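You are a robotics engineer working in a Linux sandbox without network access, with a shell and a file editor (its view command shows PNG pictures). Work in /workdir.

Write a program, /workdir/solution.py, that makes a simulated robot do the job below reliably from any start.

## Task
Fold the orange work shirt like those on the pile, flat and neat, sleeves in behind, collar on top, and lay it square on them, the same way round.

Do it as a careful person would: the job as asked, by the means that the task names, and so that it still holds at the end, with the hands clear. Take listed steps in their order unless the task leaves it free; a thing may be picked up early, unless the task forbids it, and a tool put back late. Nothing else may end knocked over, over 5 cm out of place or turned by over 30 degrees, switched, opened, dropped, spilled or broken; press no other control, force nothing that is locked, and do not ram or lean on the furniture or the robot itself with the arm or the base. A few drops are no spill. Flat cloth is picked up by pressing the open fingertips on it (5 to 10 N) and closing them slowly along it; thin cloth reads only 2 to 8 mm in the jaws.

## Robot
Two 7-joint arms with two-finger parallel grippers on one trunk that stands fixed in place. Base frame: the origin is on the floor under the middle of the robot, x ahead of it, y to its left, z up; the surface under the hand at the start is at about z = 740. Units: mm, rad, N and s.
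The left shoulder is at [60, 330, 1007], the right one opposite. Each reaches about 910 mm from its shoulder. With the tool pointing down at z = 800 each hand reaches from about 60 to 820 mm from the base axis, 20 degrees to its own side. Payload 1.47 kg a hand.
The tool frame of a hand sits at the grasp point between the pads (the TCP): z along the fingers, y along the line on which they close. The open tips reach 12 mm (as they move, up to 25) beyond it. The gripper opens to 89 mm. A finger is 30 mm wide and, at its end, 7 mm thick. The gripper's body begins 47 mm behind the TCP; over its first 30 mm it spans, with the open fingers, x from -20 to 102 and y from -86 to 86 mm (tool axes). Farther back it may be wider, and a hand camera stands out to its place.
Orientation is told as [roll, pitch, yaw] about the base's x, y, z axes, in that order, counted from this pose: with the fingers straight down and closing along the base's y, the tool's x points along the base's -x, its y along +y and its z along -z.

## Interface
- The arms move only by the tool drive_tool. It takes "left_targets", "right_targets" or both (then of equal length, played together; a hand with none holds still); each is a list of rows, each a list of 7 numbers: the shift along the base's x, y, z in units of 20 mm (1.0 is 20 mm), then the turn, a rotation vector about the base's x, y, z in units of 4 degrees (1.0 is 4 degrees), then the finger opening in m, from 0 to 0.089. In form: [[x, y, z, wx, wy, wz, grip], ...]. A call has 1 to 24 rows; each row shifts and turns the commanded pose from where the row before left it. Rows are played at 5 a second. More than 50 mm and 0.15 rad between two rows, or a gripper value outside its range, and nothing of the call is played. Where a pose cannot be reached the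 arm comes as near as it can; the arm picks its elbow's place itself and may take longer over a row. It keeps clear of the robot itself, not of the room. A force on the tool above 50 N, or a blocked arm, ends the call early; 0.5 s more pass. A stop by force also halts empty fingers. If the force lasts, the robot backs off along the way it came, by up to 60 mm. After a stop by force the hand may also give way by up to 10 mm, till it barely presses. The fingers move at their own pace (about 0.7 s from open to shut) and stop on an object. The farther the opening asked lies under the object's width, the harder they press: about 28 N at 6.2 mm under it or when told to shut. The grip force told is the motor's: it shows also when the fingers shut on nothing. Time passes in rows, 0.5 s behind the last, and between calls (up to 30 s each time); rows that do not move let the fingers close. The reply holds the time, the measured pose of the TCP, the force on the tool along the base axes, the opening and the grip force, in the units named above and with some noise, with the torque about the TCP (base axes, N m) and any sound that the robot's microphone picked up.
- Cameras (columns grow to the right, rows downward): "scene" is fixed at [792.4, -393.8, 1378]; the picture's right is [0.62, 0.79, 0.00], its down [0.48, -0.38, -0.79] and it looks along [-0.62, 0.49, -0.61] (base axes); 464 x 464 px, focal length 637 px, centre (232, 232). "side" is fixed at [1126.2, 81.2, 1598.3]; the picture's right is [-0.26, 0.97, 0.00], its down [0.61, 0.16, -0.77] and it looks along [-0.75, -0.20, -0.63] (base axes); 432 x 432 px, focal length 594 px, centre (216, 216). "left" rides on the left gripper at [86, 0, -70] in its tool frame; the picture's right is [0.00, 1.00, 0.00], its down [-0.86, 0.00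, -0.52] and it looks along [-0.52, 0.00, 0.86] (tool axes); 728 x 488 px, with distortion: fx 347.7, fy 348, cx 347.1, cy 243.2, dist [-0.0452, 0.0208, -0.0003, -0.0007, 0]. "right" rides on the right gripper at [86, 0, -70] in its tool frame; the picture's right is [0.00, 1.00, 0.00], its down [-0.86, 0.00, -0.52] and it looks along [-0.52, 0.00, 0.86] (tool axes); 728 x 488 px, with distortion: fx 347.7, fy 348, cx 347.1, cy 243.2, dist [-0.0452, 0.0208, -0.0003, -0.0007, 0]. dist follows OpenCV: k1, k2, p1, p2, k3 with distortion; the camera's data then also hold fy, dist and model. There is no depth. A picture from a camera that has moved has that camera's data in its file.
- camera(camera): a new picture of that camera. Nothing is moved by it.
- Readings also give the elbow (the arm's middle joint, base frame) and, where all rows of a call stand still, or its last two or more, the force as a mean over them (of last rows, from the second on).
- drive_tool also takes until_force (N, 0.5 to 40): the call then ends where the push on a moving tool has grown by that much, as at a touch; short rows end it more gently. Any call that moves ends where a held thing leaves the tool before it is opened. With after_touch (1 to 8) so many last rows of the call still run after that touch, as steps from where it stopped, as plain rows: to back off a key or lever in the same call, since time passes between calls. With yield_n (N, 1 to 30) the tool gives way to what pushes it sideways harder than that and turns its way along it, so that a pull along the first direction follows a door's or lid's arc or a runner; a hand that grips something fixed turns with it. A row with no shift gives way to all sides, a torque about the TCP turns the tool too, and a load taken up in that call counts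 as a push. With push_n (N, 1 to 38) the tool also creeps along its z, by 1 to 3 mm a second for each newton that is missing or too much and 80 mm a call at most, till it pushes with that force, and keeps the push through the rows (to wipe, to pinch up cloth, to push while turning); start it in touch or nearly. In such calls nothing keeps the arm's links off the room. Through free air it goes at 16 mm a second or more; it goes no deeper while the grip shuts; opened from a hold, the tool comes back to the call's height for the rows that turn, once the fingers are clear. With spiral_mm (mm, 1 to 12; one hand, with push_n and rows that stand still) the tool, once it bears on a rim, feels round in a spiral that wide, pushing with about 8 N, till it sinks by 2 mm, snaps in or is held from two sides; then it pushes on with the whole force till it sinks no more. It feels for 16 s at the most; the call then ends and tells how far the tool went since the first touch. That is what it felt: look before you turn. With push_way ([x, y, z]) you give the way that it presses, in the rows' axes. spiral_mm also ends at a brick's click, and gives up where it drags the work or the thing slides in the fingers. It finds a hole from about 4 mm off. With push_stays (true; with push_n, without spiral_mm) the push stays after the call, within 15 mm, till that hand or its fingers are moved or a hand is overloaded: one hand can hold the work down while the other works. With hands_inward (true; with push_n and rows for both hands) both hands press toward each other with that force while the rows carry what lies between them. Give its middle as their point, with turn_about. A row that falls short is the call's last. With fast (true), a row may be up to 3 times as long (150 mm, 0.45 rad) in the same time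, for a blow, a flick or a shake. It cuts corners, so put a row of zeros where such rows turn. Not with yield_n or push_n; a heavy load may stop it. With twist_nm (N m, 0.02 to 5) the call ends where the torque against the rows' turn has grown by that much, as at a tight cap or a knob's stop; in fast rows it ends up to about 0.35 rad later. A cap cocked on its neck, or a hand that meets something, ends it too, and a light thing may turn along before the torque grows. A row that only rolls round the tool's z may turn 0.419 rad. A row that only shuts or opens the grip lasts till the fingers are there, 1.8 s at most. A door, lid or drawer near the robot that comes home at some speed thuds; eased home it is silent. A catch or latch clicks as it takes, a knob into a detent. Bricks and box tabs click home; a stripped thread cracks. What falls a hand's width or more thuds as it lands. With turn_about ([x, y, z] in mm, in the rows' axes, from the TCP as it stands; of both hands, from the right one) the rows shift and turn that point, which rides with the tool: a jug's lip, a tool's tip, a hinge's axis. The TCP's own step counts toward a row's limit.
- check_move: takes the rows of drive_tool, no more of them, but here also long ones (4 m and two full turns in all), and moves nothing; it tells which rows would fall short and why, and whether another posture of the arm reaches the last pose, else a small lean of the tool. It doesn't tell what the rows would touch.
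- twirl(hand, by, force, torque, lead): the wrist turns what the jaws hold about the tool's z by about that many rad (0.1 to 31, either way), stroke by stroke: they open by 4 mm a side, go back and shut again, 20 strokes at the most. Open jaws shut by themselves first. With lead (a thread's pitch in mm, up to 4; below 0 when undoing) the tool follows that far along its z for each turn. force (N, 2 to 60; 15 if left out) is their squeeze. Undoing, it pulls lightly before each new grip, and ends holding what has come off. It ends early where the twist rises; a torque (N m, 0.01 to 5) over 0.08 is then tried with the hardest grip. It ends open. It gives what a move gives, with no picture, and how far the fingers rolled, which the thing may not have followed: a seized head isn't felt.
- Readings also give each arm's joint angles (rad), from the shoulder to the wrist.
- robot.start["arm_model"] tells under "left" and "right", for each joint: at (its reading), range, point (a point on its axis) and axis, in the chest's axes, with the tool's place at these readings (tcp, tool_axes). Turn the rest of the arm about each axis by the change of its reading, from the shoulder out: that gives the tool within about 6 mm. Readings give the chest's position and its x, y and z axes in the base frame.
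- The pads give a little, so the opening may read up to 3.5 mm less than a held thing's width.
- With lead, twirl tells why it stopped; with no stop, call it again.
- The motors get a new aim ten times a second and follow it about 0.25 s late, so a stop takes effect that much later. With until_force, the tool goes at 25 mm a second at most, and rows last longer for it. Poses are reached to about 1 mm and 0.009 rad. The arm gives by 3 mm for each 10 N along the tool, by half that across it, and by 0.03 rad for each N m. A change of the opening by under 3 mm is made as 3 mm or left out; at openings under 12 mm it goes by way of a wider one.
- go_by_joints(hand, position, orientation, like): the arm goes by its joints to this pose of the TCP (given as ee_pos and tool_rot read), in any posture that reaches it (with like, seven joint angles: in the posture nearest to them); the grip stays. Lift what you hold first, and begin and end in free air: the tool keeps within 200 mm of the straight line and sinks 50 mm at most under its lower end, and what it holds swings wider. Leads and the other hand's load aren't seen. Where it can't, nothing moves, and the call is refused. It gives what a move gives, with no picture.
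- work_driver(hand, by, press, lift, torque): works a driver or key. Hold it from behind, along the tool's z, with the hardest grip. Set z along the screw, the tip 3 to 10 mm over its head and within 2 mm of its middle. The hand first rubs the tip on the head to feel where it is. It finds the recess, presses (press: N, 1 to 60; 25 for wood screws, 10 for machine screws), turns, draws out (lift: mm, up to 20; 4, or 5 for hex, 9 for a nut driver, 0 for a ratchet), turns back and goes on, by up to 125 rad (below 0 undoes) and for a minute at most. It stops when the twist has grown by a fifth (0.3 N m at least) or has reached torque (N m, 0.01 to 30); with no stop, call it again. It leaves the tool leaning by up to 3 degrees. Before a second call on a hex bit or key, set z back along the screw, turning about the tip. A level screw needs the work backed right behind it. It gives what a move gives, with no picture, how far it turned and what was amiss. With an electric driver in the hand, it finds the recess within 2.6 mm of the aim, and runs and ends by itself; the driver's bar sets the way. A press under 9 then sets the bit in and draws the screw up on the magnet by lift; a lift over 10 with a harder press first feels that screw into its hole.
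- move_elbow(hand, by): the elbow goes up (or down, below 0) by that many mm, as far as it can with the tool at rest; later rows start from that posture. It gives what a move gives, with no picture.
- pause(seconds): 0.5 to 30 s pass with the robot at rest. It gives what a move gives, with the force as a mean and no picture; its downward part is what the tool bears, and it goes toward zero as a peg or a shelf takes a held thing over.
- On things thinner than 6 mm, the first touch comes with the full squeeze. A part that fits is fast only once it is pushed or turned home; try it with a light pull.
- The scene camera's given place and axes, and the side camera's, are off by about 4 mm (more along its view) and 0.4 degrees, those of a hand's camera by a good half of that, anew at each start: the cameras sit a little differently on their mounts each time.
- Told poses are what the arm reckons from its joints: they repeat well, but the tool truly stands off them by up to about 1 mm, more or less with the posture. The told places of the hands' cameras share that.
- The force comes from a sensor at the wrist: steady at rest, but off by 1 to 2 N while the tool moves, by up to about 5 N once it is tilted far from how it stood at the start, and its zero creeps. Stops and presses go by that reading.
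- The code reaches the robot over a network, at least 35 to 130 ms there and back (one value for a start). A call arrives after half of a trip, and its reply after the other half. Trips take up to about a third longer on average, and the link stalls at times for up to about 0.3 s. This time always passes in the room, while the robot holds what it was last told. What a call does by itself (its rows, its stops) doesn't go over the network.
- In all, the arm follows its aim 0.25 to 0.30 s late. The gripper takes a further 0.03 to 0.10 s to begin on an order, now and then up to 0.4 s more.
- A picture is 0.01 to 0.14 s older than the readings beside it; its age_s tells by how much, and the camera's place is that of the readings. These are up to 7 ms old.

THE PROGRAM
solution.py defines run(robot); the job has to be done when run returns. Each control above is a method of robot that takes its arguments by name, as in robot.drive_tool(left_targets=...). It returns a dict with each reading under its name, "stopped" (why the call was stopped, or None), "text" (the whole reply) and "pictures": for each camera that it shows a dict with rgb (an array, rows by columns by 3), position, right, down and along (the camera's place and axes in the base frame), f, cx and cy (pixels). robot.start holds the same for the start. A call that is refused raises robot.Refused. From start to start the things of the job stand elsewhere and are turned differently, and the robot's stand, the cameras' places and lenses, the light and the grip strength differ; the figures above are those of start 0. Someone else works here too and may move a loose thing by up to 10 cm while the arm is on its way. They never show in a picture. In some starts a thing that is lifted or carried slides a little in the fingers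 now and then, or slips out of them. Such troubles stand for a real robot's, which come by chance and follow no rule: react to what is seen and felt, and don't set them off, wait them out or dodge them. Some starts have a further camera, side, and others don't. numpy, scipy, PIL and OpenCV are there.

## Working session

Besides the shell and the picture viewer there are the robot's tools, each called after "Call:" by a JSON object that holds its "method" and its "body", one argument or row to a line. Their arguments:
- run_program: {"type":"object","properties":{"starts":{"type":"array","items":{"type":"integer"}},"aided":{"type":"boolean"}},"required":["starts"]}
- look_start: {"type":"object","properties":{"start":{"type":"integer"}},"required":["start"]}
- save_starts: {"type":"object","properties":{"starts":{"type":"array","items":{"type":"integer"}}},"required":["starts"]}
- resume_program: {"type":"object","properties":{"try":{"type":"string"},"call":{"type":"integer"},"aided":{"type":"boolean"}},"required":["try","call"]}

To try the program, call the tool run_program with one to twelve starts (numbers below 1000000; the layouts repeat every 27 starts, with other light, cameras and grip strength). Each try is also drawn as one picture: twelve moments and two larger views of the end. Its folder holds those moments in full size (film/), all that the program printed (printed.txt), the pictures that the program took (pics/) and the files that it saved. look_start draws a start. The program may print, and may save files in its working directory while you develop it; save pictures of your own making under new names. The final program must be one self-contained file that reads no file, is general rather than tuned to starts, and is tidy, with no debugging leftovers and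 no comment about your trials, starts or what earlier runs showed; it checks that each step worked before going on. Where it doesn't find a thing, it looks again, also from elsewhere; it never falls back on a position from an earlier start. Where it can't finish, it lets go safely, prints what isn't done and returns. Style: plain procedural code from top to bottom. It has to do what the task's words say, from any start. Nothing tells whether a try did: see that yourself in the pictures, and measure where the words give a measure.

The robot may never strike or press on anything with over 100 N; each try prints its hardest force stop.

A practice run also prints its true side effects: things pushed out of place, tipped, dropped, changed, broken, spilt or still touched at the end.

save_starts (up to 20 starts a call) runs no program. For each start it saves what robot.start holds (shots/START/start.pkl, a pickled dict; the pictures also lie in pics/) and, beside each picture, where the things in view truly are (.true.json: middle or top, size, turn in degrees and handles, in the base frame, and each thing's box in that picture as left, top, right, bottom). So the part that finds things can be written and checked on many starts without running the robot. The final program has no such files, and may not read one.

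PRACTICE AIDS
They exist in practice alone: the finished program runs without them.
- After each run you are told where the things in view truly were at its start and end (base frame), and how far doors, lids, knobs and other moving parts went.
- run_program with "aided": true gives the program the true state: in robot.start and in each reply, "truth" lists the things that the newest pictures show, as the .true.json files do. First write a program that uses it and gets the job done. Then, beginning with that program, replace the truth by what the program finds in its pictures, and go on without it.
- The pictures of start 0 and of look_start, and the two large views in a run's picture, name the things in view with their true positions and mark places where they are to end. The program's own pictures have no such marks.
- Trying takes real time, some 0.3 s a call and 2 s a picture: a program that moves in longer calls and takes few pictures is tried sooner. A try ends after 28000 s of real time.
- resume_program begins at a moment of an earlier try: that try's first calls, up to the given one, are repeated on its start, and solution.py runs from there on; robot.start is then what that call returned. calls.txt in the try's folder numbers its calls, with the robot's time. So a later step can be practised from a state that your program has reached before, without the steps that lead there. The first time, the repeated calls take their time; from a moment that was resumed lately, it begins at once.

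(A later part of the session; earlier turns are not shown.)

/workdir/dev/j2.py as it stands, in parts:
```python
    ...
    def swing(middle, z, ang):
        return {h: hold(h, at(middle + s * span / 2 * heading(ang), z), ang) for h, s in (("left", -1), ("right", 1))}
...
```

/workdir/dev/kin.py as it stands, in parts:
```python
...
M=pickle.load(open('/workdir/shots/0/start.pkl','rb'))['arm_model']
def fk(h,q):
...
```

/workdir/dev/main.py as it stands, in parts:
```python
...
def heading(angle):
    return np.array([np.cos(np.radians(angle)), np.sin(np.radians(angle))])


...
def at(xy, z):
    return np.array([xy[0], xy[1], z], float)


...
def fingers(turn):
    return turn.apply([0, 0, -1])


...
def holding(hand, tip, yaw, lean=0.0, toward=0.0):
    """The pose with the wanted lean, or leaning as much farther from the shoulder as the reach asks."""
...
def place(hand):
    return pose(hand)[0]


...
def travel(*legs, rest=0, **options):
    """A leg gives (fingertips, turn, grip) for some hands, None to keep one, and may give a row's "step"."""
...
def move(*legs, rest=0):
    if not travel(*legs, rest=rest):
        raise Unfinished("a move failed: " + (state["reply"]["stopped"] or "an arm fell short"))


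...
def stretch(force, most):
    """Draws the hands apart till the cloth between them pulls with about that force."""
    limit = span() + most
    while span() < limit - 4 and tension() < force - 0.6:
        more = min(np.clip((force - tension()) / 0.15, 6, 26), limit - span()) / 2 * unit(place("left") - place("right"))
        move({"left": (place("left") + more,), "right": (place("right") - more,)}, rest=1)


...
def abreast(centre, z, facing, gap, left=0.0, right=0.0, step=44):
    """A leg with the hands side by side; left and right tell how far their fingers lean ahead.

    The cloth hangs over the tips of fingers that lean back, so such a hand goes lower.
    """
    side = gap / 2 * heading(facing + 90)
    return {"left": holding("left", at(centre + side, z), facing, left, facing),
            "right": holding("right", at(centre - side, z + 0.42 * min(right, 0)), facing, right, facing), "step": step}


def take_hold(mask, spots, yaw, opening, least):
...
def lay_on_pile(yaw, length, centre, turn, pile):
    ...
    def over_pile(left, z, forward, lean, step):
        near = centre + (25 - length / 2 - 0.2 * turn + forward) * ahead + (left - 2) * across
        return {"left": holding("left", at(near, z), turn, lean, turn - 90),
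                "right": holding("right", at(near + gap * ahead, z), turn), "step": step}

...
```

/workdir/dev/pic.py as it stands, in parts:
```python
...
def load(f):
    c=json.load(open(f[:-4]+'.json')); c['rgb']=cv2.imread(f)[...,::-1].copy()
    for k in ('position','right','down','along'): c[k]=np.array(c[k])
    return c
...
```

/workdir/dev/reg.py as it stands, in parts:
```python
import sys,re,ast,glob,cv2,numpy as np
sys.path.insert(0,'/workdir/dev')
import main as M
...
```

```bash
cd /workdir && ls runs/046_start120 && sed -n 20,30p runs/046_start120/calls.txt | cut -c1-400; ls dev; ls runs | tail -70; for d in runs/042_start39 runs/042_start66; do echo $d; grep -E "^#2[2-9]" $d/log.txt | cut -c1-220; done
```

```text
calls.txt
film
film.png
log.txt
pics
printed.txt
solution.py
top_01.png
top_02.png
top_03.png
top_04.png
20 38.7 s drive_tool
21 39.7 s drive_tool
22 43.5 s drive_tool
23 47.4 s drive_tool
24 51.4 s drive_tool
25 52.8 s drive_tool
26 53.9 s drive_tool
27 56.1 s drive_tool
28 57.9 s drive_tool
29 59.2 s drive_tool
30 61.7 s go_by_joints
dur.py
e1.py
e10.py
e11.py
e12.py
e13.py
e14.py
e15.py
e2.py
e3.py
e4.py
e5.py
e6.py
e7.py
e8.py
e9.py
fin.py
geo.py
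half.py
hang.py
j.py
j2.py
kin.py
lib.py
lib0.py
main.py
main_020.py
main_030.py
main_035.py
main_040.py
main_042.py
main_043.py
pic.py
reg.py
reg2.py
sheet.py
show.py
st.py
t_collar.py
t_push.py
t_repinch.py
t_shake.py
t_side.py
t_stop.py
t_stop2.py
t_stop3.py
t_stop4.py
tab.py
v.sh
wrap.py
035_start1080
035_start1081
035_start1082
035_start1083
035_start1085
035_start1086
035_start1087
035_start1088
035_start1090
035_start1103
035_start1104
035_start1106
036_start1086
037_start1086
038_start1086
039_start1086
040_start1081
040_start1085
040_start1086
040_start1103
040_start12
040_start20
040_start23
040_start6
041_start27
041_start29
041_start30
041_start34
041_start35
041_start37
041_start38
041_start39
041_start50
041_start51
041_start53
041_start66
042_start27
042_start29
042_start34
042_start37
042_start38
042_start39
042_start50
042_start66
043_start101
043_start103
043_start30
043_start37
043_start50
043_start77
043_start85
043_start86
043_start87
043_start94
043_start96
043_start99
044_start37
045_start37
046_start108
046_start1081
046_start1086
046_start110
046_start116
046_start120
046_start125
046_start127
046_start131
046_start133
046_start37
046_start94
runs/042_start39
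#22 d2 t=37.5/283 l[719, -88, 1378] F[-1.0, 0.3, 0.0] w4.4 J0.4,0.6,0.3,0.8,-0.3,0.5,-1.0 r[342, -67, 1394] F[1.5, -0.2, -1.3] w3.1 J0.5,-0.1,0.2,1.0,0.0,1.9,2.4 
#23 d2 t=38.5/294 l[722, -88, 1378] F[-1.6, 0.3, 0.1] w4.4 J0.4,0.6,0.3,0.8,-0.3,0.5,-1.0 r[338, -66, 1394] F[1.8, -0.5, -1.3] w3.1 J0.5,-0.1,0.2,1.0,0.0,1.9,2.4 
#24 d12 t=41.9/333 l[760, 213, 1193] F[-0.8, -0.1, -0.3] w4.4 J-0.0,0.5,0.3,1.0,-0.2,1.1,-1.4 r[378, 232, 1168] F[0.9, 0.2, -1.7] w3.1 J0.6,0.1,0.4,1.7,0.5,0.7,2.3 
#25 d12 t=44.9/369 l[772, 258, 972] F[-0.6, 0.3, 0.1] w4.0 J-0.1,0.8,0.3,0.9,-0.1,1.2,-1.6 r[384, 282, 956] F[0.2, 0.3, -0.7] w3.1 J1.0,0.5,0.1,1.6,0.4,0.6,2.5 
#26 d10 t=48.2/406 l[765, 164, 875] F[0.3, -0.2, 0.1] w4.0 J-0.4,1.3,0.9,0.9,0.1,1.1,-1.7 r[368, 197, 881] F[0.7, -0.1, -0.3] w3.1 J1.3,0.9,-0.2,0.9,-0.2,1.6,2.7 
#27 d2 t=49.6/422 l[777, 162, 873] F[-1.8, 0.1, 0.3] w4.4 J-0.4,1.4,1.2,0.8,-0.2,1.2,-1.6 r[356, 199, 881] F[2.4, -0.2, 0.4] w3.1 J1.3,0.9,-0.2,0.9,-0.2,1.6,2.7 
#28 d2 t=51.1/438 l[784, 162, 874] F[-3.8, 0.4, 0.3] w4.8 J-0.3,1.5,1.3,0.6,-0.4,1.3,-1.5 r[349, 199, 881] F[4.5, -0.7, -0.3] w3.6 J1.3,0.9,-0.2,1.0,-0.2,1.6,2.7 
#29 d8 t=53.5/467 l[758, 83, 784] F[0.2, -0.2, 0.5] w4.0 J-0.3,1.5,1.2,0.9,-0.6,1.1,-1.4 r[365, 125, 784] F[0.5, 0.1, 0.7] w3.1 J1.2,1.1,-0.2,0.9,-0.1,1.8,2.7 
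runs/042_start66
#22 d2 t=35.8/231 l[718, -89, 1380] F[-1.3, 0.4, -1.0] w3.9 J0.4,0.6,0.3,0.8,-0.3,0.5,-1.0 r[342, -67, 1396] F[2.2, 0.5, -1.4] w3.1 J0.5,-0.1,0.2,0.9,0.0,1.9,2.4 
#23 d12 t=38.8/264 l[756, 213, 1192] F[-0.3, -0.3, -0.8] w3.6 J-0.0,0.5,0.3,1.0,-0.1,1.1,-1.4 r[383, 232, 1168] F[0.3, -0.4, -1.1] w2.8 J0.6,0.1,0.4,1.7,0.6,0.7,2.3 
#24 d12 t=41.8/300 l[770, 259, 972] F[-0.7, 0.1, -0.4] w3.6 J-0.1,0.8,0.3,0.9,-0.1,1.3,-1.6 r[388, 282, 956] F[0.4, 0.1, -0.6] w2.8 J1.0,0.5,0.0,1.6,0.4,0.6,2.4 
#25 d10 t=44.8/334 l[762, 165, 874] F[-1.0, 0.4, 0.1] w3.6 J-0.4,1.3,1.0,0.9,0.1,1.2,-1.7 r[370, 196, 881] F[0.8, 0.5, -0.4] w2.8 J1.3,0.9,-0.2,0.9,-0.2,1.6,2.7 
#26 d2 t=46.2/351 l[773, 163, 874] F[-3.1, 0.4, 0.1] w3.6 J-0.4,1.4,1.2,0.8,-0.2,1.2,-1.6 r[359, 197, 881] F[2.9, 0.2, -0.2] w2.8 J1.3,0.9,-0.2,0.9,-0.2,1.6,2.7 
#27 d2 t=47.6/367 l[780, 163, 873] F[-5.3, 0.8, 0.0] w3.6 J-0.3,1.5,1.4,0.6,-0.4,1.4,-1.5 r[353, 197, 880] F[5.1, 0.3, -0.4] w2.8 J1.3,0.9,-0.2,1.0,-0.2,1.6,2.7 
#28 d8 t=49.9/400 l[755, 83, 784] F[-1.0, 0.0, 0.1] w3.6 J-0.3,1.5,1.2,0.9,-0.6,1.1,-1.4 r[368, 124, 784] F[0.4, 0.0, 0.3] w2.8 J1.2,1.1,-0.2,1.0,-0.1,1.7,2.7 
#29 d4 t=52.3/421 l[755, 82, 894] F[-0.6, 0.0, 0.3] w31.6 J-0.3,1.4,1.4,0.8,-0.7,1.2,-1.2 r[368, 124, 894] F[0.2, -0.1, 0.3] w31.9 J1.2,1.0,-0.2,0.8,-0.1,2.0,2.7 
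```

```bash
cd /workdir && python3 - <<'E'
import pickle,glob
f=sorted(glob.glob('shots/*/start.pkl'))[0]
s=pickle.load(open(f,'rb'))
import pprint
pprint.pprint(s['arm_model'])
print([k for k in s])
E
for d in runs/046_*; do echo $d; grep -E "^#2[3-8]" $d/log.txt | cut -c1-200 | awk '{print}' | sed -n 2,5p; done
```

```text
{'left': {'at': [0.49969,
                 -0.05725,
                 0.0459,
                 1.94604,
                 0.00279,
                 1.25245,
                 -2.59722],
          'axis': [[0.0, 0.0, -1.0],
                   [0.4792, 0.8777, 0.0],
                   [0.0502, -0.0274, -0.9984],
                   [0.5188, 0.8549, 0.0026],
                   [-0.8124, 0.4921, 0.3128],
                   [0.5181, 0.8553, 0.0],
                   [-0.0002, 0.0002, 1.0]],
          'point': [[60.0, 330.0, 0.0],
                    [60.0, 330.0, 0.0],
                    [45.3, 338.0, 292.5],
                    [90.1, 310.8, 295.5],
                    [389.0, 129.6, 262.0],
                    [389.0, 129.6, 262.0],
                    [454.0, 90.2, 165.0]],
          'range': [[-3.05433, 3.05433],
                    [-2.02458, 2.05949],
                    [-3.05433, 3.05433],
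                    [-0.05236, 3.15905],
                    [-3.05433, 3.05433],
                    [-1.65806, 3.10669],
                    [-3.05433, 3.05433]],
          'slides': [False, False, False, False, False, False, False],
          'tcp': [454.0, 90.1, 15.2],
          'tool_axes': [[-1.0, 0.0001, -0.0002],
                        [0.0001, 1.0, -0.0002],
                        [0.0002, -0.0002, -1.0]]},
 'right': {'at': [1.21492,
                  -0.43005,
                  -0.96709,
                  2.10365,
                  -0.3625,
                  1.31004,
                  -2.74994],
           'axis': [[0.0, 0.0, 1.0],
                    [-0.9374, 0.3484, 0.0],
                    [-0.1452, -0.3908, 0.909],
                    [-0.2714, 0.8992, 0.3432],
                    [0.8933, 0.368, -0.2578],
                    [-0.3808, 0.9247, 0.0006],
                    [-0.0003, 0.0005, -1.0]],
           'point': [[60.0, -330.0, 0.0],
                     [60.0, -330.0, 0.0],
                     [17.4, -444.5, 266.3],
                     [67.4, -434.2, 278.7],
                     [401.1, -326.4, 260.4],
                     [401.1, -326.4, 260.4],
                     [471.4, -297.5, 163.4]],
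           'range': [[-3.05433, 3.05433],
                     [-2.02458, 2.05949],
                     [-3.05433, 3.05433],
                     [-0.05236, 3.15905],
                     [-3.05433, 3.05433],
                     [-1.65806, 3.10669],
                     [-3.05433, 3.05433]],
           'slides': [False, False, False, False, False, False, False],
           'tcp': [471.3, -297.4, 13.6],
           'tool_axes': [[-1.0, 0.001, 0.0003],
                         [0.001, 1.0, 0.0005],
                         [-0.0003, 0.0005, -1.0]]}}
['stopped', 'text', 'time_s', 'left_ee_pos', 'left_tool_rot', 'left_force', 'left_wrist_torque', 'left_width', 'left_grip_force', 'left_joint angles', 'left_elbow', 'right_ee_pos', 'right_tool_rot', 'right_force', 'right_wrist_torque', 'right_width', 'right_grip_force', 'right_joint angles', 'right_elbow', 'chest position', 'chest axes', 'pictures', 'arm_model']
runs/046_start108
#24 d11 t=46.6/540 l[728, 173, 874] F[1.1, -0.6, -1.3] w3.4 J-0.6,1.2,1.1,1.2,0.0,1.0,-1.6 r[334, 168, 879] F[0.3, -1.0, -0.1] w3.0 J1.3,0.9,-0.1,0.9,-0.3,1.8,2.7 
#25 d2 t=48.2/569 l[740, 173, 873] F[-1.0, -0.4, -1.2] w3.4 J-0.6,1.5,1.4,1.1,-0.5,1.1,-1.4 r[322, 168, 879] F[2.0, -1.0, -0.1] w3.0 J1.3,0.9,-0.1,1.0,-0.3,1.8,2.7 
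#26 d2 t=49.7/595 l[747, 173, 873] F[-3.1, -0.3, -1.5] w3.4 J-0.6,1.7,1.7,1.0,-0.8,1.3,-1.3 r[315, 168, 879] F[4.2, -1.1, 0.0] w3.0 J1.3,0.9,-0.1,1.0,-0.3,1.8,2.7 
#27 d8 t=52.0/645 l[730, 92, 783] F[1.1, -0.5, -0.4] w3.4 J-0.5,1.7,1.6,1.1,-1.1,1.1,-1.1 r[336, 93, 784] F[-0.2, -0.7, 0.2] w3.0 J1.2,0.9,-0.1,1.3,-0.2,1.6,2.7 
runs/046_start1081
#24 d11 t=45.7/470 l[723, 173, 874] F[0.6, -0.7, 2.2] w3.7 J-0.6,1.1,0.9,1.3,0.2,1.0,-1.7 r[339, 167, 879] F[0.5, 0.1, -0.1] w3.1 J1.3,1.0,-0.1,0.9,-0.3,1.8,2.7 
#25 d2 t=47.3/497 l[735, 173, 873] F[-2.3, -0.6, 2.3] w3.7 J-0.6,1.4,1.2,1.2,-0.2,1.1,-1.5 r[326, 167, 880] F[3.1, 0.0, -0.1] w3.1 J1.3,0.9,-0.1,1.0,-0.3,1.8,2.7 
#26 d2 t=48.6/519 l[739, 173, 872] F[-3.7, -0.5, 1.9] w3.7 J-0.6,1.5,1.4,1.1,-0.4,1.1,-1.4 r[322, 167, 880] F[4.4, 0.1, 0.0] w3.1 J1.3,0.9,-0.1,1.0,-0.3,1.8,2.7 
#27 d8 t=51.3/572 l[725, 92, 784] F[0.4, -1.0, 2.2] w3.7 J-0.5,1.4,1.2,1.2,-0.7,0.9,-1.2 r[340, 92, 783] F[0.5, 0.0, 0.4] w3.1 J1.2,0.9,-0.1,1.3,-0.2,1.6,2.7 
runs/046_start1086
#24 d11 t=51.4/607 l[726, 173, 875] F[-1.8, -1.8, 3.5] w3.3 J-0.6,1.2,1.0,1.3,0.0,1.0,-1.6 r[335, 169, 879] F[0.5, 0.2, 0.0] w4.5 J1.3,0.9,-0.1,0.9,-0.3,1.8,2.7 
#25 d2 t=53.0/635 l[738, 172, 874] F[-4.3, -1.1, 3.2] w3.3 J-0.7,1.5,1.4,1.1,-0.5,1.1,-1.4 r[322, 168, 879] F[2.8, 0.1, 0.2] w4.5 J1.3,0.9,-0.1,1.0,-0.3,1.8,2.7 
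#26 d2 t=54.5/659 l[743, 173, 874] F[-6.0, -1.3, 3.6] w3.3 J-0.6,1.6,1.6,1.1,-0.7,1.2,-1.3 r[318, 168, 879] F[4.5, 0.4, 0.0] w4.8 J1.3,0.9,-0.1,1.0,-0.3,1.8,2.7 
#27 d8 t=56.7/694 l[727, 93, 784] F[-1.4, -1.3, 2.8] w3.3 J-0.5,1.6,1.5,1.2,-1.0,1.1,-1.1 r[337, 94, 784] F[0.7, 0.0, 1.0] w3.6 J1.2,0.9,-0.1,1.3,-0.2,1.6,2.7 
runs/046_start110
#24 d12 t=45.9/473 l[732, 272, 979] F[-0.7, -0.4, -0.4] w3.7 J-0.1,0.8,0.2,0.9,-0.0,1.4,-1.5 r[334, 256, 965] F[0.5, -0.7, 0.1] w4.3 J0.9,0.3,0.2,1.9,0.4,0.5,2.4 
#25 d11 t=49.5/525 l[732, 170, 875] F[1.1, -0.7, -0.7] w3.7 J-0.6,1.3,1.2,1.2,-0.1,1.1,-1.5 r[329, 164, 879] F[1.6, -0.4, -0.9] w4.0 J1.3,1.0,-0.1,0.9,-0.3,1.9,2.7 
#26 d2 t=51.2/552 l[744, 168, 875] F[-1.3, -0.6, -0.7] w3.7 J-0.6,1.6,1.5,1.1,-0.6,1.2,-1.3 r[317, 164, 879] F[4.3, -0.3, -0.3] w4.7 J1.3,0.9,-0.1,0.9,-0.3,1.9,2.7 
#27 d2 t=52.7/580 l[749, 168, 874] F[-3.3, -0.8, -0.8] w3.7 J-0.6,1.7,1.8,1.0,-0.9,1.3,-1.3 r[312, 164, 879] F[6.0, -0.2, -0.5] w5.3 J1.3,0.9,-0.1,0.9,-0.3,1.8,2.7 
runs/046_start116
#24 d10 t=47.0/580 l[758, 156, 874] F[0.2, 1.6, -0.7] w4.1 J-0.4,1.3,0.9,0.9,0.1,1.2,-1.7 r[365, 183, 881] F[1.3, -0.5, -0.7] w3.7 J1.3,0.9,-0.2,0.9,-0.3,1.7,2.7 
#25 d2 t=48.4/604 l[770, 153, 873] F[-2.5, 2.0, -0.7] w4.1 J-0.4,1.4,1.2,0.7,-0.3,1.3,-1.5 r[354, 182, 881] F[4.1, -0.9, -0.6] w3.7 J1.3,0.9,-0.2,1.0,-0.3,1.7,2.7 
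#26 d2 t=49.7/622 l[774, 153, 873] F[-4.0, 2.0, -0.8] w4.1 J-0.3,1.5,1.3,0.6,-0.4,1.3,-1.5 r[350, 183, 881] F[5.7, -0.9, -0.4] w3.7 J1.3,0.9,-0.2,1.0,-0.3,1.7,2.7 
#27 d8 t=52.7/673 l[753, 74, 784] F[0.2, 1.1, 0.2] w4.1 J-0.3,1.5,1.2,0.9,-0.5,1.1,-1.4 r[362, 110, 783] F[1.3, -0.4, -0.4] w3.7 J1.2,1.0,-0.2,1.0,-0.1,1.7,2.7 
runs/046_start120
#24 d10 t=51.4/624 l[760, 155, 874] F[0.2, 0.7, -0.1] w3.1 J-0.4,1.3,1.0,1.0,0.1,1.1,-1.7 r[372, 186, 882] F[0.7, -0.1, -0.2] w3.7 J1.3,0.9,-0.2,1.0,-0.3,1.7,2.7 
#25 d2 t=52.8/642 l[772, 153, 874] F[-2.0, 0.7, -0.2] w3.1 J-0.4,1.4,1.2,0.8,-0.2,1.2,-1.6 r[361, 187, 882] F[2.3, -0.5, -0.2] w3.7 J1.3,0.9,-0.2,1.0,-0.3,1.6,2.7 
#26 d2 t=53.9/658 l[772, 153, 872] F[-2.0, 0.4, -0.1] w3.1 J-0.4,1.4,1.2,0.8,-0.3,1.2,-1.6 r[361, 188, 881] F[2.2, -0.3, -0.3] w3.7 J1.3,0.9,-0.2,1.0,-0.3,1.6,2.7 STOP stopped in row 2 (left hand): th
#27 d8 t=56.1/683 l[768, 135, 865] F[-1.8, 0.1, -0.6] w3.1 J-0.1,1.1,0.8,0.9,-0.7,1.2,-1.1 r[366, 176, 866] F[1.8, -0.1, 0.0] w3.7 J1.1,0.5,-0.1,1.7,0.0,1.0,2.6 
runs/046_start125
#24 d11 t=47.1/584 l[739, 160, 873] F[-2.1, -0.6, 0.6] w4.0 J-0.4,1.1,0.8,1.1,0.3,1.2,-1.8 r[351, 171, 880] F[1.1, 0.6, 0.8] w2.8 J1.3,0.9,-0.2,0.9,-0.3,1.8,2.7 
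#25 d2 t=48.5/609 l[752, 160, 873] F[-4.5, -0.4, 0.4] w4.0 J-0.4,1.3,1.0,0.9,0.0,1.2,-1.6 r[340, 172, 880] F[3.7, 0.2, 0.8] w2.8 J1.3,0.9,-0.2,1.0,-0.3,1.8,2.7 
#26 d2 t=49.8/636 l[756, 160, 872] F[-6.3, -0.2, 0.6] w4.0 J-0.4,1.3,1.1,0.9,-0.1,1.2,-1.6 r[335, 172, 879] F[5.5, 0.4, 0.5] w2.8 J1.3,0.9,-0.1,1.0,-0.3,1.7,2.7 
#27 d8 t=52.1/680 l[739, 81, 784] F[-1.9, -0.7, 1.2] w4.0 J-0.3,1.4,1.0,1.0,-0.3,1.0,-1.4 r[352, 97, 783] F[0.9, 0.6, 0.4] w2.8 J1.2,0.9,-0.1,1.2,-0.2,1.6,2.7 
runs/046_start127
#24 d12 t=45.9/492 l[728, 273, 981] F[-0.5, 0.4, 0.0] w3.7 J-0.1,0.8,0.2,0.9,0.0,1.4,-1.5 r[338, 255, 964] F[0.5, 0.0, -0.2] w3.1 J0.9,0.3,0.1,1.8,0.4,0.6,2.3 
#25 d11 t=49.4/546 l[727, 169, 874] F[-0.4, 0.5, -0.1] w3.7 J-0.6,1.2,1.1,1.2,-0.0,1.0,-1.6 r[334, 164, 878] F[0.1, -0.2, -0.3] w3.1 J1.3,0.9,-0.1,0.9,-0.3,1.8,2.7 
#26 d2 t=51.0/574 l[740, 168, 873] F[-2.2, 0.3, 0.0] w3.7 J-0.6,1.5,1.4,1.1,-0.5,1.1,-1.4 r[321, 164, 879] F[1.9, -0.4, -0.4] w3.1 J1.3,0.9,-0.1,1.0,-0.3,1.8,2.7 
#27 d2 t=52.6/602 l[747, 168, 874] F[-4.7, 0.6, -0.2] w3.7 J-0.6,1.7,1.7,1.0,-0.8,1.3,-1.3 r[315, 163, 879] F[4.3, -0.4, -0.5] w3.1 J1.3,0.9,-0.1,1.0,-0.3,1.8,2.7 
runs/046_start131
#24 d12 t=47.1/510 l[733, 270, 976] F[-0.6, -0.1, 0.0] w3.5 J-0.1,0.8,0.3,0.9,-0.1,1.4,-1.5 r[339, 256, 960] F[0.3, 0.0, -0.7] w3.2 J1.0,0.3,0.1,1.8,0.4,0.5,2.3 
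#25 d11 t=50.8/565 l[733, 174, 874] F[0.4, -1.7, -1.8] w3.5 J-0.6,1.3,1.1,1.2,-0.1,1.1,-1.6 r[333, 170, 879] F[0.4, 0.3, -0.6] w3.2 J1.3,1.0,-0.2,0.9,-0.3,1.8,2.7 
#26 d2 t=52.4/590 l[745, 173, 873] F[-2.0, -1.3, -1.9] w3.5 J-0.6,1.6,1.5,1.0,-0.6,1.2,-1.3 r[320, 170, 880] F[3.1, 0.4, -0.8] w3.2 J1.4,0.9,-0.2,1.0,-0.3,1.8,2.7 
#27 d2 t=53.8/615 l[750, 173, 872] F[-3.6, -1.4, -1.9] w3.5 J-0.6,1.7,1.7,1.0,-0.8,1.3,-1.3 r[316, 169, 879] F[4.4, 0.0, -0.6] w3.2 J1.4,0.9,-0.2,1.0,-0.3,1.8,2.7 
runs/046_start133
#24 d11 t=43.9/480 l[737, 166, 875] F[-1.6, -0.4, -0.1] w4.1 J-0.4,1.1,0.7,1.1,0.4,1.2,-1.8 r[349, 175, 880] F[1.1, 0.6, -0.8] w3.0 J1.3,0.9,-0.1,0.9,-0.3,1.8,2.7 
#25 d2 t=45.4/509 l[750, 166, 873] F[-3.6, -0.2, 0.1] w4.1 J-0.5,1.3,1.0,1.0,0.0,1.2,-1.6 r[337, 174, 879] F[3.6, 0.4, -0.5] w3.0 J1.3,0.9,-0.1,1.0,-0.3,1.8,2.7 
#26 d2 t=47.0/536 l[755, 165, 873] F[-5.8, -0.1, -0.1] w4.1 J-0.5,1.4,1.3,0.9,-0.3,1.2,-1.5 r[332, 174, 880] F[5.6, 0.2, -0.5] w3.3 J1.3,0.9,-0.1,1.0,-0.3,1.7,2.7 
#27 d8 t=49.2/583 l[737, 86, 783] F[-1.4, -0.3, 0.3] w4.1 J-0.4,1.4,1.1,1.0,-0.5,1.0,-1.3 r[350, 99, 783] F[0.9, 0.1, -0.4] w3.0 J1.2,0.9,-0.1,1.2,-0.2,1.6,2.7 
runs/046_start37
#24 d11 t=52.9/553 l[728, 172, 875] F[-0.7, 0.3, -0.4] w3.6 J-0.6,1.2,1.1,1.2,-0.1,1.0,-1.6 r[332, 167, 879] F[0.3, 0.4, -0.2] w3.1 J1.3,1.0,-0.1,0.9,-0.3,1.8,2.7 
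#25 d2 t=54.6/579 l[741, 172, 874] F[-2.7, 0.1, -0.1] w3.6 J-0.6,1.5,1.5,1.1,-0.6,1.2,-1.3 r[320, 167, 879] F[2.5, 0.1, 0.0] w3.1 J1.3,0.9,-0.1,1.0,-0.3,1.8,2.7 
#26 d2 t=56.1/601 l[747, 171, 874] F[-5.1, 0.4, -0.7] w3.6 J-0.6,1.7,1.7,1.0,-0.8,1.3,-1.3 r[314, 166, 880] F[4.6, 0.0, 0.0] w3.1 J1.3,0.9,-0.1,1.0,-0.3,1.8,2.7 
#27 d8 t=59.8/661 l[730, 92, 784] F[-0.2, -0.1, 0.1] w3.6 J-0.5,1.8,1.7,1.1,-1.2,1.2,-1.1 r[335, 92, 781] F[0.0, 0.1, 0.7] w3.1 J1.2,0.9,-0.1,1.3,-0.2,1.6,2.7 
runs/046_start94
#24 d12 t=44.5/487 l[734, 270, 977] F[-1.1, -0.6, -0.6] w4.1 J-0.1,0.8,0.2,0.9,-0.0,1.4,-1.5 r[339, 257, 963] F[0.5, -0.1, -0.3] w2.7 J1.0,0.3,0.1,1.8,0.4,0.5,2.4 
#25 d11 t=48.7/547 l[733, 169, 874] F[-1.9, -1.6, -1.7] w4.1 J-0.6,1.2,1.0,1.2,0.0,1.1,-1.6 r[333, 167, 879] F[0.6, -0.2, -0.1] w2.7 J1.3,1.0,-0.1,0.9,-0.3,1.8,2.7 
#26 d2 t=50.3/571 l[746, 168, 874] F[-4.0, -1.5, -1.6] w4.4 J-0.6,1.5,1.4,1.1,-0.5,1.2,-1.4 r[321, 167, 879] F[2.8, -0.2, -0.2] w2.7 J1.3,0.9,-0.1,1.0,-0.3,1.8,2.7 
#27 d2 t=51.7/592 l[752, 167, 874] F[-5.8, -1.4, -1.6] w4.4 J-0.6,1.7,1.7,1.0,-0.8,1.3,-1.3 r[315, 166, 879] F[4.7, -0.3, -0.1] w2.7 J1.3,0.9,-0.1,1.0,-0.3,1.8,2.7 
```

```bash
cd /workdir && cat dev/kin.py | head -80; cat dev/j.py | head -40
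```

```text
import numpy as np,pickle
from scipy.spatial.transform import Rotation as Rot
from scipy.optimize import least_squares
M=pickle.load(open('/workdir/shots/0/start.pkl','rb'))['arm_model']
def fk(h,q):
    m=M[h]; R=np.eye(3); t=np.zeros(3); pts=[]
    for i in range(7):
        a=np.array(m['axis'][i]); a=a/np.linalg.norm(a); p=np.array(m['point'][i])
        pts.append(R@p+t)
        Ri=Rot.from_rotvec(a*(q[i]-m['at'][i])).as_matrix()
        t=R@(p-Ri@p)+t; R=R@Ri
    o=np.array([0,0,1007.])
    return R@np.array(m['tcp'])+t+o, R@np.array(m['tool_axes']).T, np.array(pts)+o
B=np.diag([-1.,1,-1])
def ik(h,p,Q,q0):
    lo,hi=np.array(M[h]['range']).T
    def f(q):
        t,R,_=fk(h,q)
        return np.r_[t-p,200*Rot.from_matrix(R@(Q.as_matrix()@B).T).as_rotvec(),0.5*q[2]]
    r=least_squares(f,np.clip(q0,lo+.01,hi-.01),bounds=(lo,hi))
    return r.x,np.linalg.norm(r.fun[:6])
if __name__=='__main__':
    np.set_printoptions(precision=2,suppress=True)
    for h in ('left','right'):
        print(h,fk(h,np.zeros(7)))
    for h,p in (('left',[450,250,1300]),('right',[450,-250,1300]),('left',[450,250,900]),('right',[450,-250,900])):
        for tilt in (0,-20,-31):
            Q=Rot.from_euler('xyz',[0,tilt,0],degrees=True)*Rot.from_euler('z',180,degrees=True)
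            print(h,p,tilt,*ik(h,np.array(p),Q,[0,0,0,1.5,0,1.2,0]))
def reaches(hand, p, way):
    d = p - 249 * way - at(SHOULDER[hand], 1007)
    return np.hypot(np.linalg.norm(d - (d @ way) * way) - 76, d @ way) < 629


def hold(hand, p, yaw, tilt=0.0, toward=0.0):
    """The pose nearest to the wanted lean that the arm reaches."""
    r = tool(yaw, tilt, toward)
    way = r.apply([0, 0, -1])
    axis = unit(np.cross(way, p - at(SHOULDER[hand], 1007)))
    for more in np.radians(np.arange(0, 91)):
        lean = Rot.from_rotvec(more * axis)
        if reaches(hand, p, lean.apply(way)):
            break
    return p, lean * r


def abreast(centre, z, facing, span, left=0.0, right=0.0, step=45):
    """Both hands side by side, facing a heading; left and right: how far the fingers lean ahead."""
    side = span / 2 * heading(facing + 90)
    return {"left": hold("left", at(centre + side, z), facing, left, facing),
            "right": hold("right", at(centre - side, z), facing, right, facing), "step": step}


def fold_in_half(rgb, x=530.0, fold=350.0):
    pts, out = find_shoulders(shirt_mask(rgb))
    yaw = angle_of(out)
    pinch({h: (pts[h], reach_tool(h, pts[h], yaw)) for h in HANDS})
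    c = (pts["left"] + pts["right"]) / 2
    span = np.linalg.norm(pts["left"] - pts["right"]) + 30
    travel(abreast(c + [-70, 0], 1000, yaw - 15, span - 15), abreast(np.array([500, 0]), 1330, -55, span),
           abreast(np.array([x, fold - 410]), 1385, -90, span), rest=1)
    span = stretch(2.0, 440)
    peek("hang", ("scene", "side"))
    def leg(y, z, lean, step=40):
        return abreast(np.array([x, fold + y]), z, -90, span, 0, -lean, step)
    travel(leg(-330, 1290, 20), leg(-130, 1250, 45), leg(10, 1075, 55), leg(15, 1045, 55), rest=1)
    peek("apex", ("scene", "side"))
    travel(leg(-60, 975, 40, 30), leg(-225, 805, 15, 35), leg(-275, 780, 10, 22))
    brief("laid")
```

```bash
cd /workdir && cat > dev/clear.py <<'E'
"""Best clearance between the left arm and the right arm's wrist part, over the left elbow's swing."""
import sys; sys.path.insert(0,'/workdir/dev')
import numpy as np
from kin import *
import main as m
def seg(a,b,c,d):
    s=np.linspace(0,1,25)[:,None]
    P=a+(b-a)*s; Q=c+(d-c)*s
    return np.linalg.norm(P[:,None]-Q[None],axis=-1).min()
def chain(h,q):
    t,R,p=fk(h,q)
    return [p[0],p[3],p[4],p[6],t-47*R[:,2]]
def dist(ql,qr):
    L,Rr=chain('left',ql),chain('right',qr)
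    return np.array([[seg(L[i],L[i+1],Rr[j],Rr[j+1]) for j in range(4)] for i in range(4)])
def ik3(h,p,Q,q0,j3):
    lo,hi=np.array(M[h]['range']).T
    def f(q):
        t,R,_=fk(h,q)
        return np.r_[t-p,200*Rot.from_matrix(R@(Q.as_matrix()@B).T).as_rotvec(),30*(q[2]-j3)]
    r=least_squares(f,np.clip(q0,lo+.01,hi-.01),bounds=(lo,hi))
    return r.x,np.linalg.norm(r.fun[:6])
def report(name,leg,j3s=(0,0.4,0.8,1.2,1.6,2.0)):
    tl,Ql=leg['left'][:2]; tr,Qr=leg['right'][:2]
    pl=tl-25*m.fingers(Ql); pr=tr-25*m.fingers(Qr)
    qr,e=ik3('right',pr,Qr,[1.3,0.9,-0.15,1.0,-0.3,1.7,2.7],-0.15)
    out=[];q0=[-0.1,0.8,0.3,0.9,-0.1,1.3,-1.5]
    for j3 in j3s:
        q0,e=ik3('left',pl,Ql,q0,j3)
        D=dist(q0,qr); out.append("%3.0f%s"%(D.min(),np.unravel_index(D.argmin(),D.shape).__repr__().replace('np.int64','').replace(' ','').replace('(','').replace(')','').replace(',','')[:2].join('[]')))
    print("%-34s"%name,pl.round(),pr.round(),' '.join(out),'J4 %.2f'%q0[3])
def lay(cx,cy,facing,left,z,gap,ll,rl):
    return m.abreast(np.array([cx,cy])-left*m.heading(facing),z,facing,gap,ll,rl)
if __name__=='__main__':
    for L in (352,):
        report('std 394',lay(533,326,-90,180-L,860,394,55,55))
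        report('std 418',lay(533,326,-90,180-L,860,418,55,55))
        report('std 437',lay(533,326,-90,180-L,860,437,55,55))
        report('far 390',lay(587,326,-96,180-L,860,390,55,55))
        report('far 412',lay(587,326,-96,180-L,860,412,55,55))
        report('far 437',lay(587,326,-96,180-L,860,437,55,55))
        report('far 042 437',lay(587,332,-96,185-L,860,437,55,55))
E
python3 dev/clear.py
```

```text
std 394                            [730. 174. 874.] [331. 169. 879.]  82[02] 110[02] 139[02] 164[02] 177[02] 174[02] J4 1.15
std 418                            [742. 174. 874.] [319. 169. 879.]  79[02] 104[02] 129[02] 151[02] 162[02] 159[02] J4 1.05
std 437                            [752. 174. 874.] [310. 169. 879.]  76[02]  98[02] 121[02] 140[02] 148[02] 146[02] J4 0.96
far 390                            [763. 155. 874.] [370. 188. 881.]  84[02] 108[02] 131[02] 149[02] 154[02] 149[02] J4 0.86
far 412                            [773. 154. 874.] [359. 189. 881.]  81[02] 104[02] 127[02] 143[02] 147[02] 142[02] J4 0.84
far 437                            [784. 152. 874.] [347. 190. 881.]  75[02]  98[02] 121[02] 138[02] 142[02] 138[02] J4 0.86
far 042 437                        [785. 163. 874.] [347. 200. 882.]  75[02]  97[02] 119[02] 135[02] 138[02] 134[02] J4 0.85
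```

```bash
cd /workdir && cat > /tmp/c.py <<'E'
import sys; sys.path.insert(0,'/workdir/dev')
from clear import *
L=352
def lay2(cx,cy,facing,left,z,gap,ll,rl,dl=0,dr=0):
    c=np.array([cx,cy])-left*m.heading(facing); side=gap/2*m.heading(facing+90)
    return {"left":m.holding("left",m.at(c+side,z),facing+dl,ll,facing+dl),"right":m.holding("right",m.at(c-side,z),facing+dr,rl,facing+dr)}
js=(0.4,0.8,1.2,1.6)
for name,cx,cy,f in (('std',533,326,-90),('far',587,326,-96)):
    report(name,lay2(cx,cy,f,180-L,860,430,55,55),js)
    for rl in (35,45,50,62): report(name+' rl %d'%rl,lay2(cx,cy,f,180-L,860,430,55,rl),js)
    for ll in (35,45,65): report(name+' ll %d'%ll,lay2(cx,cy,f,180-L,860,430,ll,55),js)
    for dr in (-20,-10,10,20): report(name+' dr %d'%dr,lay2(cx,cy,f,180-L,860,430,55,55,0,dr),js)
    for dl in (-20,-10,10,20): report(name+' dl %d'%dl,lay2(cx,cy,f,180-L,860,430,55,55,dl,0),js)
    report(name+' z840',lay2(cx,cy,f,180-L,840,430,55,55),js)
    report(name+' y-20',lay2(cx,cy-20,f,180-L,860,430,55,55),js)
    report(name+' x-20',lay2(cx-20,cy,f,180-L,860,430,55,55),js)
    report(name+' f+6',lay2(cx,cy,f+6,180-L,860,430,55,55),js)
E
python3 /tmp/c.py
```

```text
std                                [748. 174. 874.] [313. 169. 879.] 102[02] 126[02] 146[02] 155[02] J4 1.03
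std rl 35                          [748. 174. 874.] [318. 168. 881.] 123[02] 150[02] 172[02] 180[02] J4 1.03
std rl 45                          [748. 174. 874.] [316. 168. 880.] 113[02] 139[02] 160[02] 168[02] J4 1.03
std rl 50                          [748. 174. 874.] [315. 169. 880.] 106[02] 131[02] 152[02] 161[02] J4 1.03
std rl 62                          [748. 174. 874.] [312. 170. 878.]  90[02] 112[02] 131[02] 141[02] J4 1.03
std ll 35                          [748. 168. 880.] [313. 169. 879.]  85[02] 108[02] 126[02] 134[02] J4 0.98
std ll 45                          [748. 172. 878.] [313. 169. 879.]  94[02] 118[02] 138[02] 146[02] J4 1.02
std ll 65                          [748. 177. 871.] [313. 169. 879.] 109[02] 132[02] 151[02] 160[02] J4 1.01
std dr -20                         [748. 174. 874.] [320. 166. 882.] 142[02] 171[02] 193[02] 199[02] J4 1.03
std dr -10                         [748. 174. 874.] [317. 168. 881.] 118[02] 145[02] 166[02] 175[02] J4 1.03
std dr 10                          [748. 174. 874.] [311. 170. 878.]  88[02] 109[02] 127[02] 136[02] J4 1.03
std dr 20                          [748. 174. 874.] [309. 171. 876.]  76[02]  94[02] 110[02] 119[02] J4 1.03
std dl -20                         [749. 174. 875.] [313. 169. 879.]  99[02] 120[02] 136[02] 143[02] J4 0.92
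std dl -10                         [749. 174. 875.] [313. 169. 879.] 100[02] 121[02] 138[02] 145[02] J4 0.92
std dl 10                          [744. 174. 874.] [313. 169. 879.] 104[01] 135[02] 164[02] 178[02] J4 1.32
std dl 20                          [741. 173. 874.] [313. 169. 879.] 103[01] 135[01] 172[02] 190[02] J4 1.51
std z840                           [748. 174. 854.] [314. 169. 859.]  99[02] 122[02] 142[02] 151[02] J4 1.03
std y-20                           [748. 154. 874.] [314. 151. 878.]  98[02] 123[02] 146[02] 157[02] J4 1.04
std x-20                           [728. 174. 874.] [294. 169. 879.] 101[02] 127[02] 149[02] 160[02] J4 1.20
std f+6                            [763. 198. 874.] [332. 150. 877.] 104[01] 130[02] 153[02] 165[02] J4 1.07
far                                [781. 153. 874.] [351. 190. 881.]  99[02] 121[02] 138[02] 142[02] J4 0.88
far rl 35                          [781. 153. 874.] [354. 188. 883.] 119[02] 143[02] 160[02] 164[02] J4 0.88
far rl 45                          [781. 153. 874.] [352. 189. 882.] 111[02] 134[02] 151[02] 154[02] J4 0.88
far rl 50                          [781. 153. 874.] [351. 189. 882.] 105[02] 128[02] 145[02] 148[02] J4 0.88
far rl 62                          [781. 153. 874.] [349. 191. 880.]  91[02] 112[02] 129[02] 133[02] J4 0.88
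far ll 35                          [780. 147. 880.] [351. 190. 881.]  83[02] 107[02] 122[02] 125[02] J4 0.88
far ll 45                          [781. 150. 878.] [351. 190. 881.]  92[02] 116[02] 132[02] 136[02] J4 0.89
far ll 65                          [781. 155. 871.] [351. 190. 881.] 105[02] 128[02] 145[02] 151[02] J4 0.89
far dr -20                         [781. 153. 874.] [358. 186. 883.] 132[12] 153[12] 169[12] 175[12] J4 0.88
far dr -10                         [781. 153. 874.] [354. 188. 883.] 118[02] 142[02] 158[02] 162[02] J4 0.88
far dr 10                          [781. 153. 874.] [348. 191. 880.]  88[02] 108[02] 123[02] 128[02] J4 0.88
far dr 20                          [781. 153. 874.] [345. 192. 878.]  76[02]  94[02] 109[02] 115[02] J4 0.88
far dl -20                         [781. 152. 875.] [351. 190. 881.]  96[02] 119[02] 135[02] 139[02] J4 0.87
far dl -10                         [781. 153. 875.] [351. 190. 881.]  98[02] 120[02] 136[02] 140[02] J4 0.87
far dl 10                          [781. 153. 874.] [351. 190. 881.]  99[02] 122[02] 139[02] 143[02] J4 0.89
far dl 20                          [778. 152. 874.] [351. 190. 881.] 106[02] 138[02] 166[02] 177[02] J4 1.18
far z840                           [781. 153. 854.] [351. 190. 861.] 100[02] 122[02] 139[02] 142[02] J4 0.87
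far y-20                           [781. 133. 874.] [351. 171. 880.]  98[02] 122[02] 141[02] 146[02] J4 0.88
far x-20                           [763. 153. 874.] [331. 190. 881.]  97[02] 119[02] 135[02] 139[02] J4 0.89
far f+6                            [798. 174. 874.] [366. 168. 879.] 108[02] 132[02] 152[02] 160[02] J4 0.91
```

```bash
cd /workdir && cp dev/main.py dev/main_046.py && python3 - <<'E'
p='dev/main.py'; s=open(p).read()
old='''    The cloth hangs over the tips of fingers that lean back, so such a hand goes lower.
    """
    side = gap / 2 * heading(facing + 90)
    return {"left": holding("left", at(centre + side, z), facing, left, facing),
            "right": holding("right", at(centre - side, z + 0.42 * min(right, 0)), facing, right, facing), "step": step}
'''
new='''    The cloth hangs over the tips of fingers that lean back, so such a hand goes lower.
    A right hand that leans ahead also turns outward, which keeps its wrist clear of the left arm.
    """
    side, outward = gap / 2 * heading(facing + 90), facing - 0.2 * max(right, 0)
    return {"left": holding("left", at(centre + side, z), facing, left, facing),
            "right": holding("right", at(centre - side, z + 0.42 * min(right, 0)), outward, right, outward), "step": step}
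'''
assert old in s; s=s.replace(old,new)
old='''        move({"left": (place("left") + more,), "right": (place("right") - more,)}, rest=1)
'''
new='''        if not travel({"left": (place("left") + more,), "right": (place("right") - more,)}, rest=1):
            break
'''
assert old in s; s=s.replace(old,new)
old='(left - 2) * across'; assert old in s; s=s.replace(old,'(left - 4) * across')
open(p,'w').write(s)
E
cat dev/main.py dev/wrap.py > solution.py; python3 -c "import ast;ast.parse(open('/workdir/solution.py').read())"
```

```text
(no output)
```

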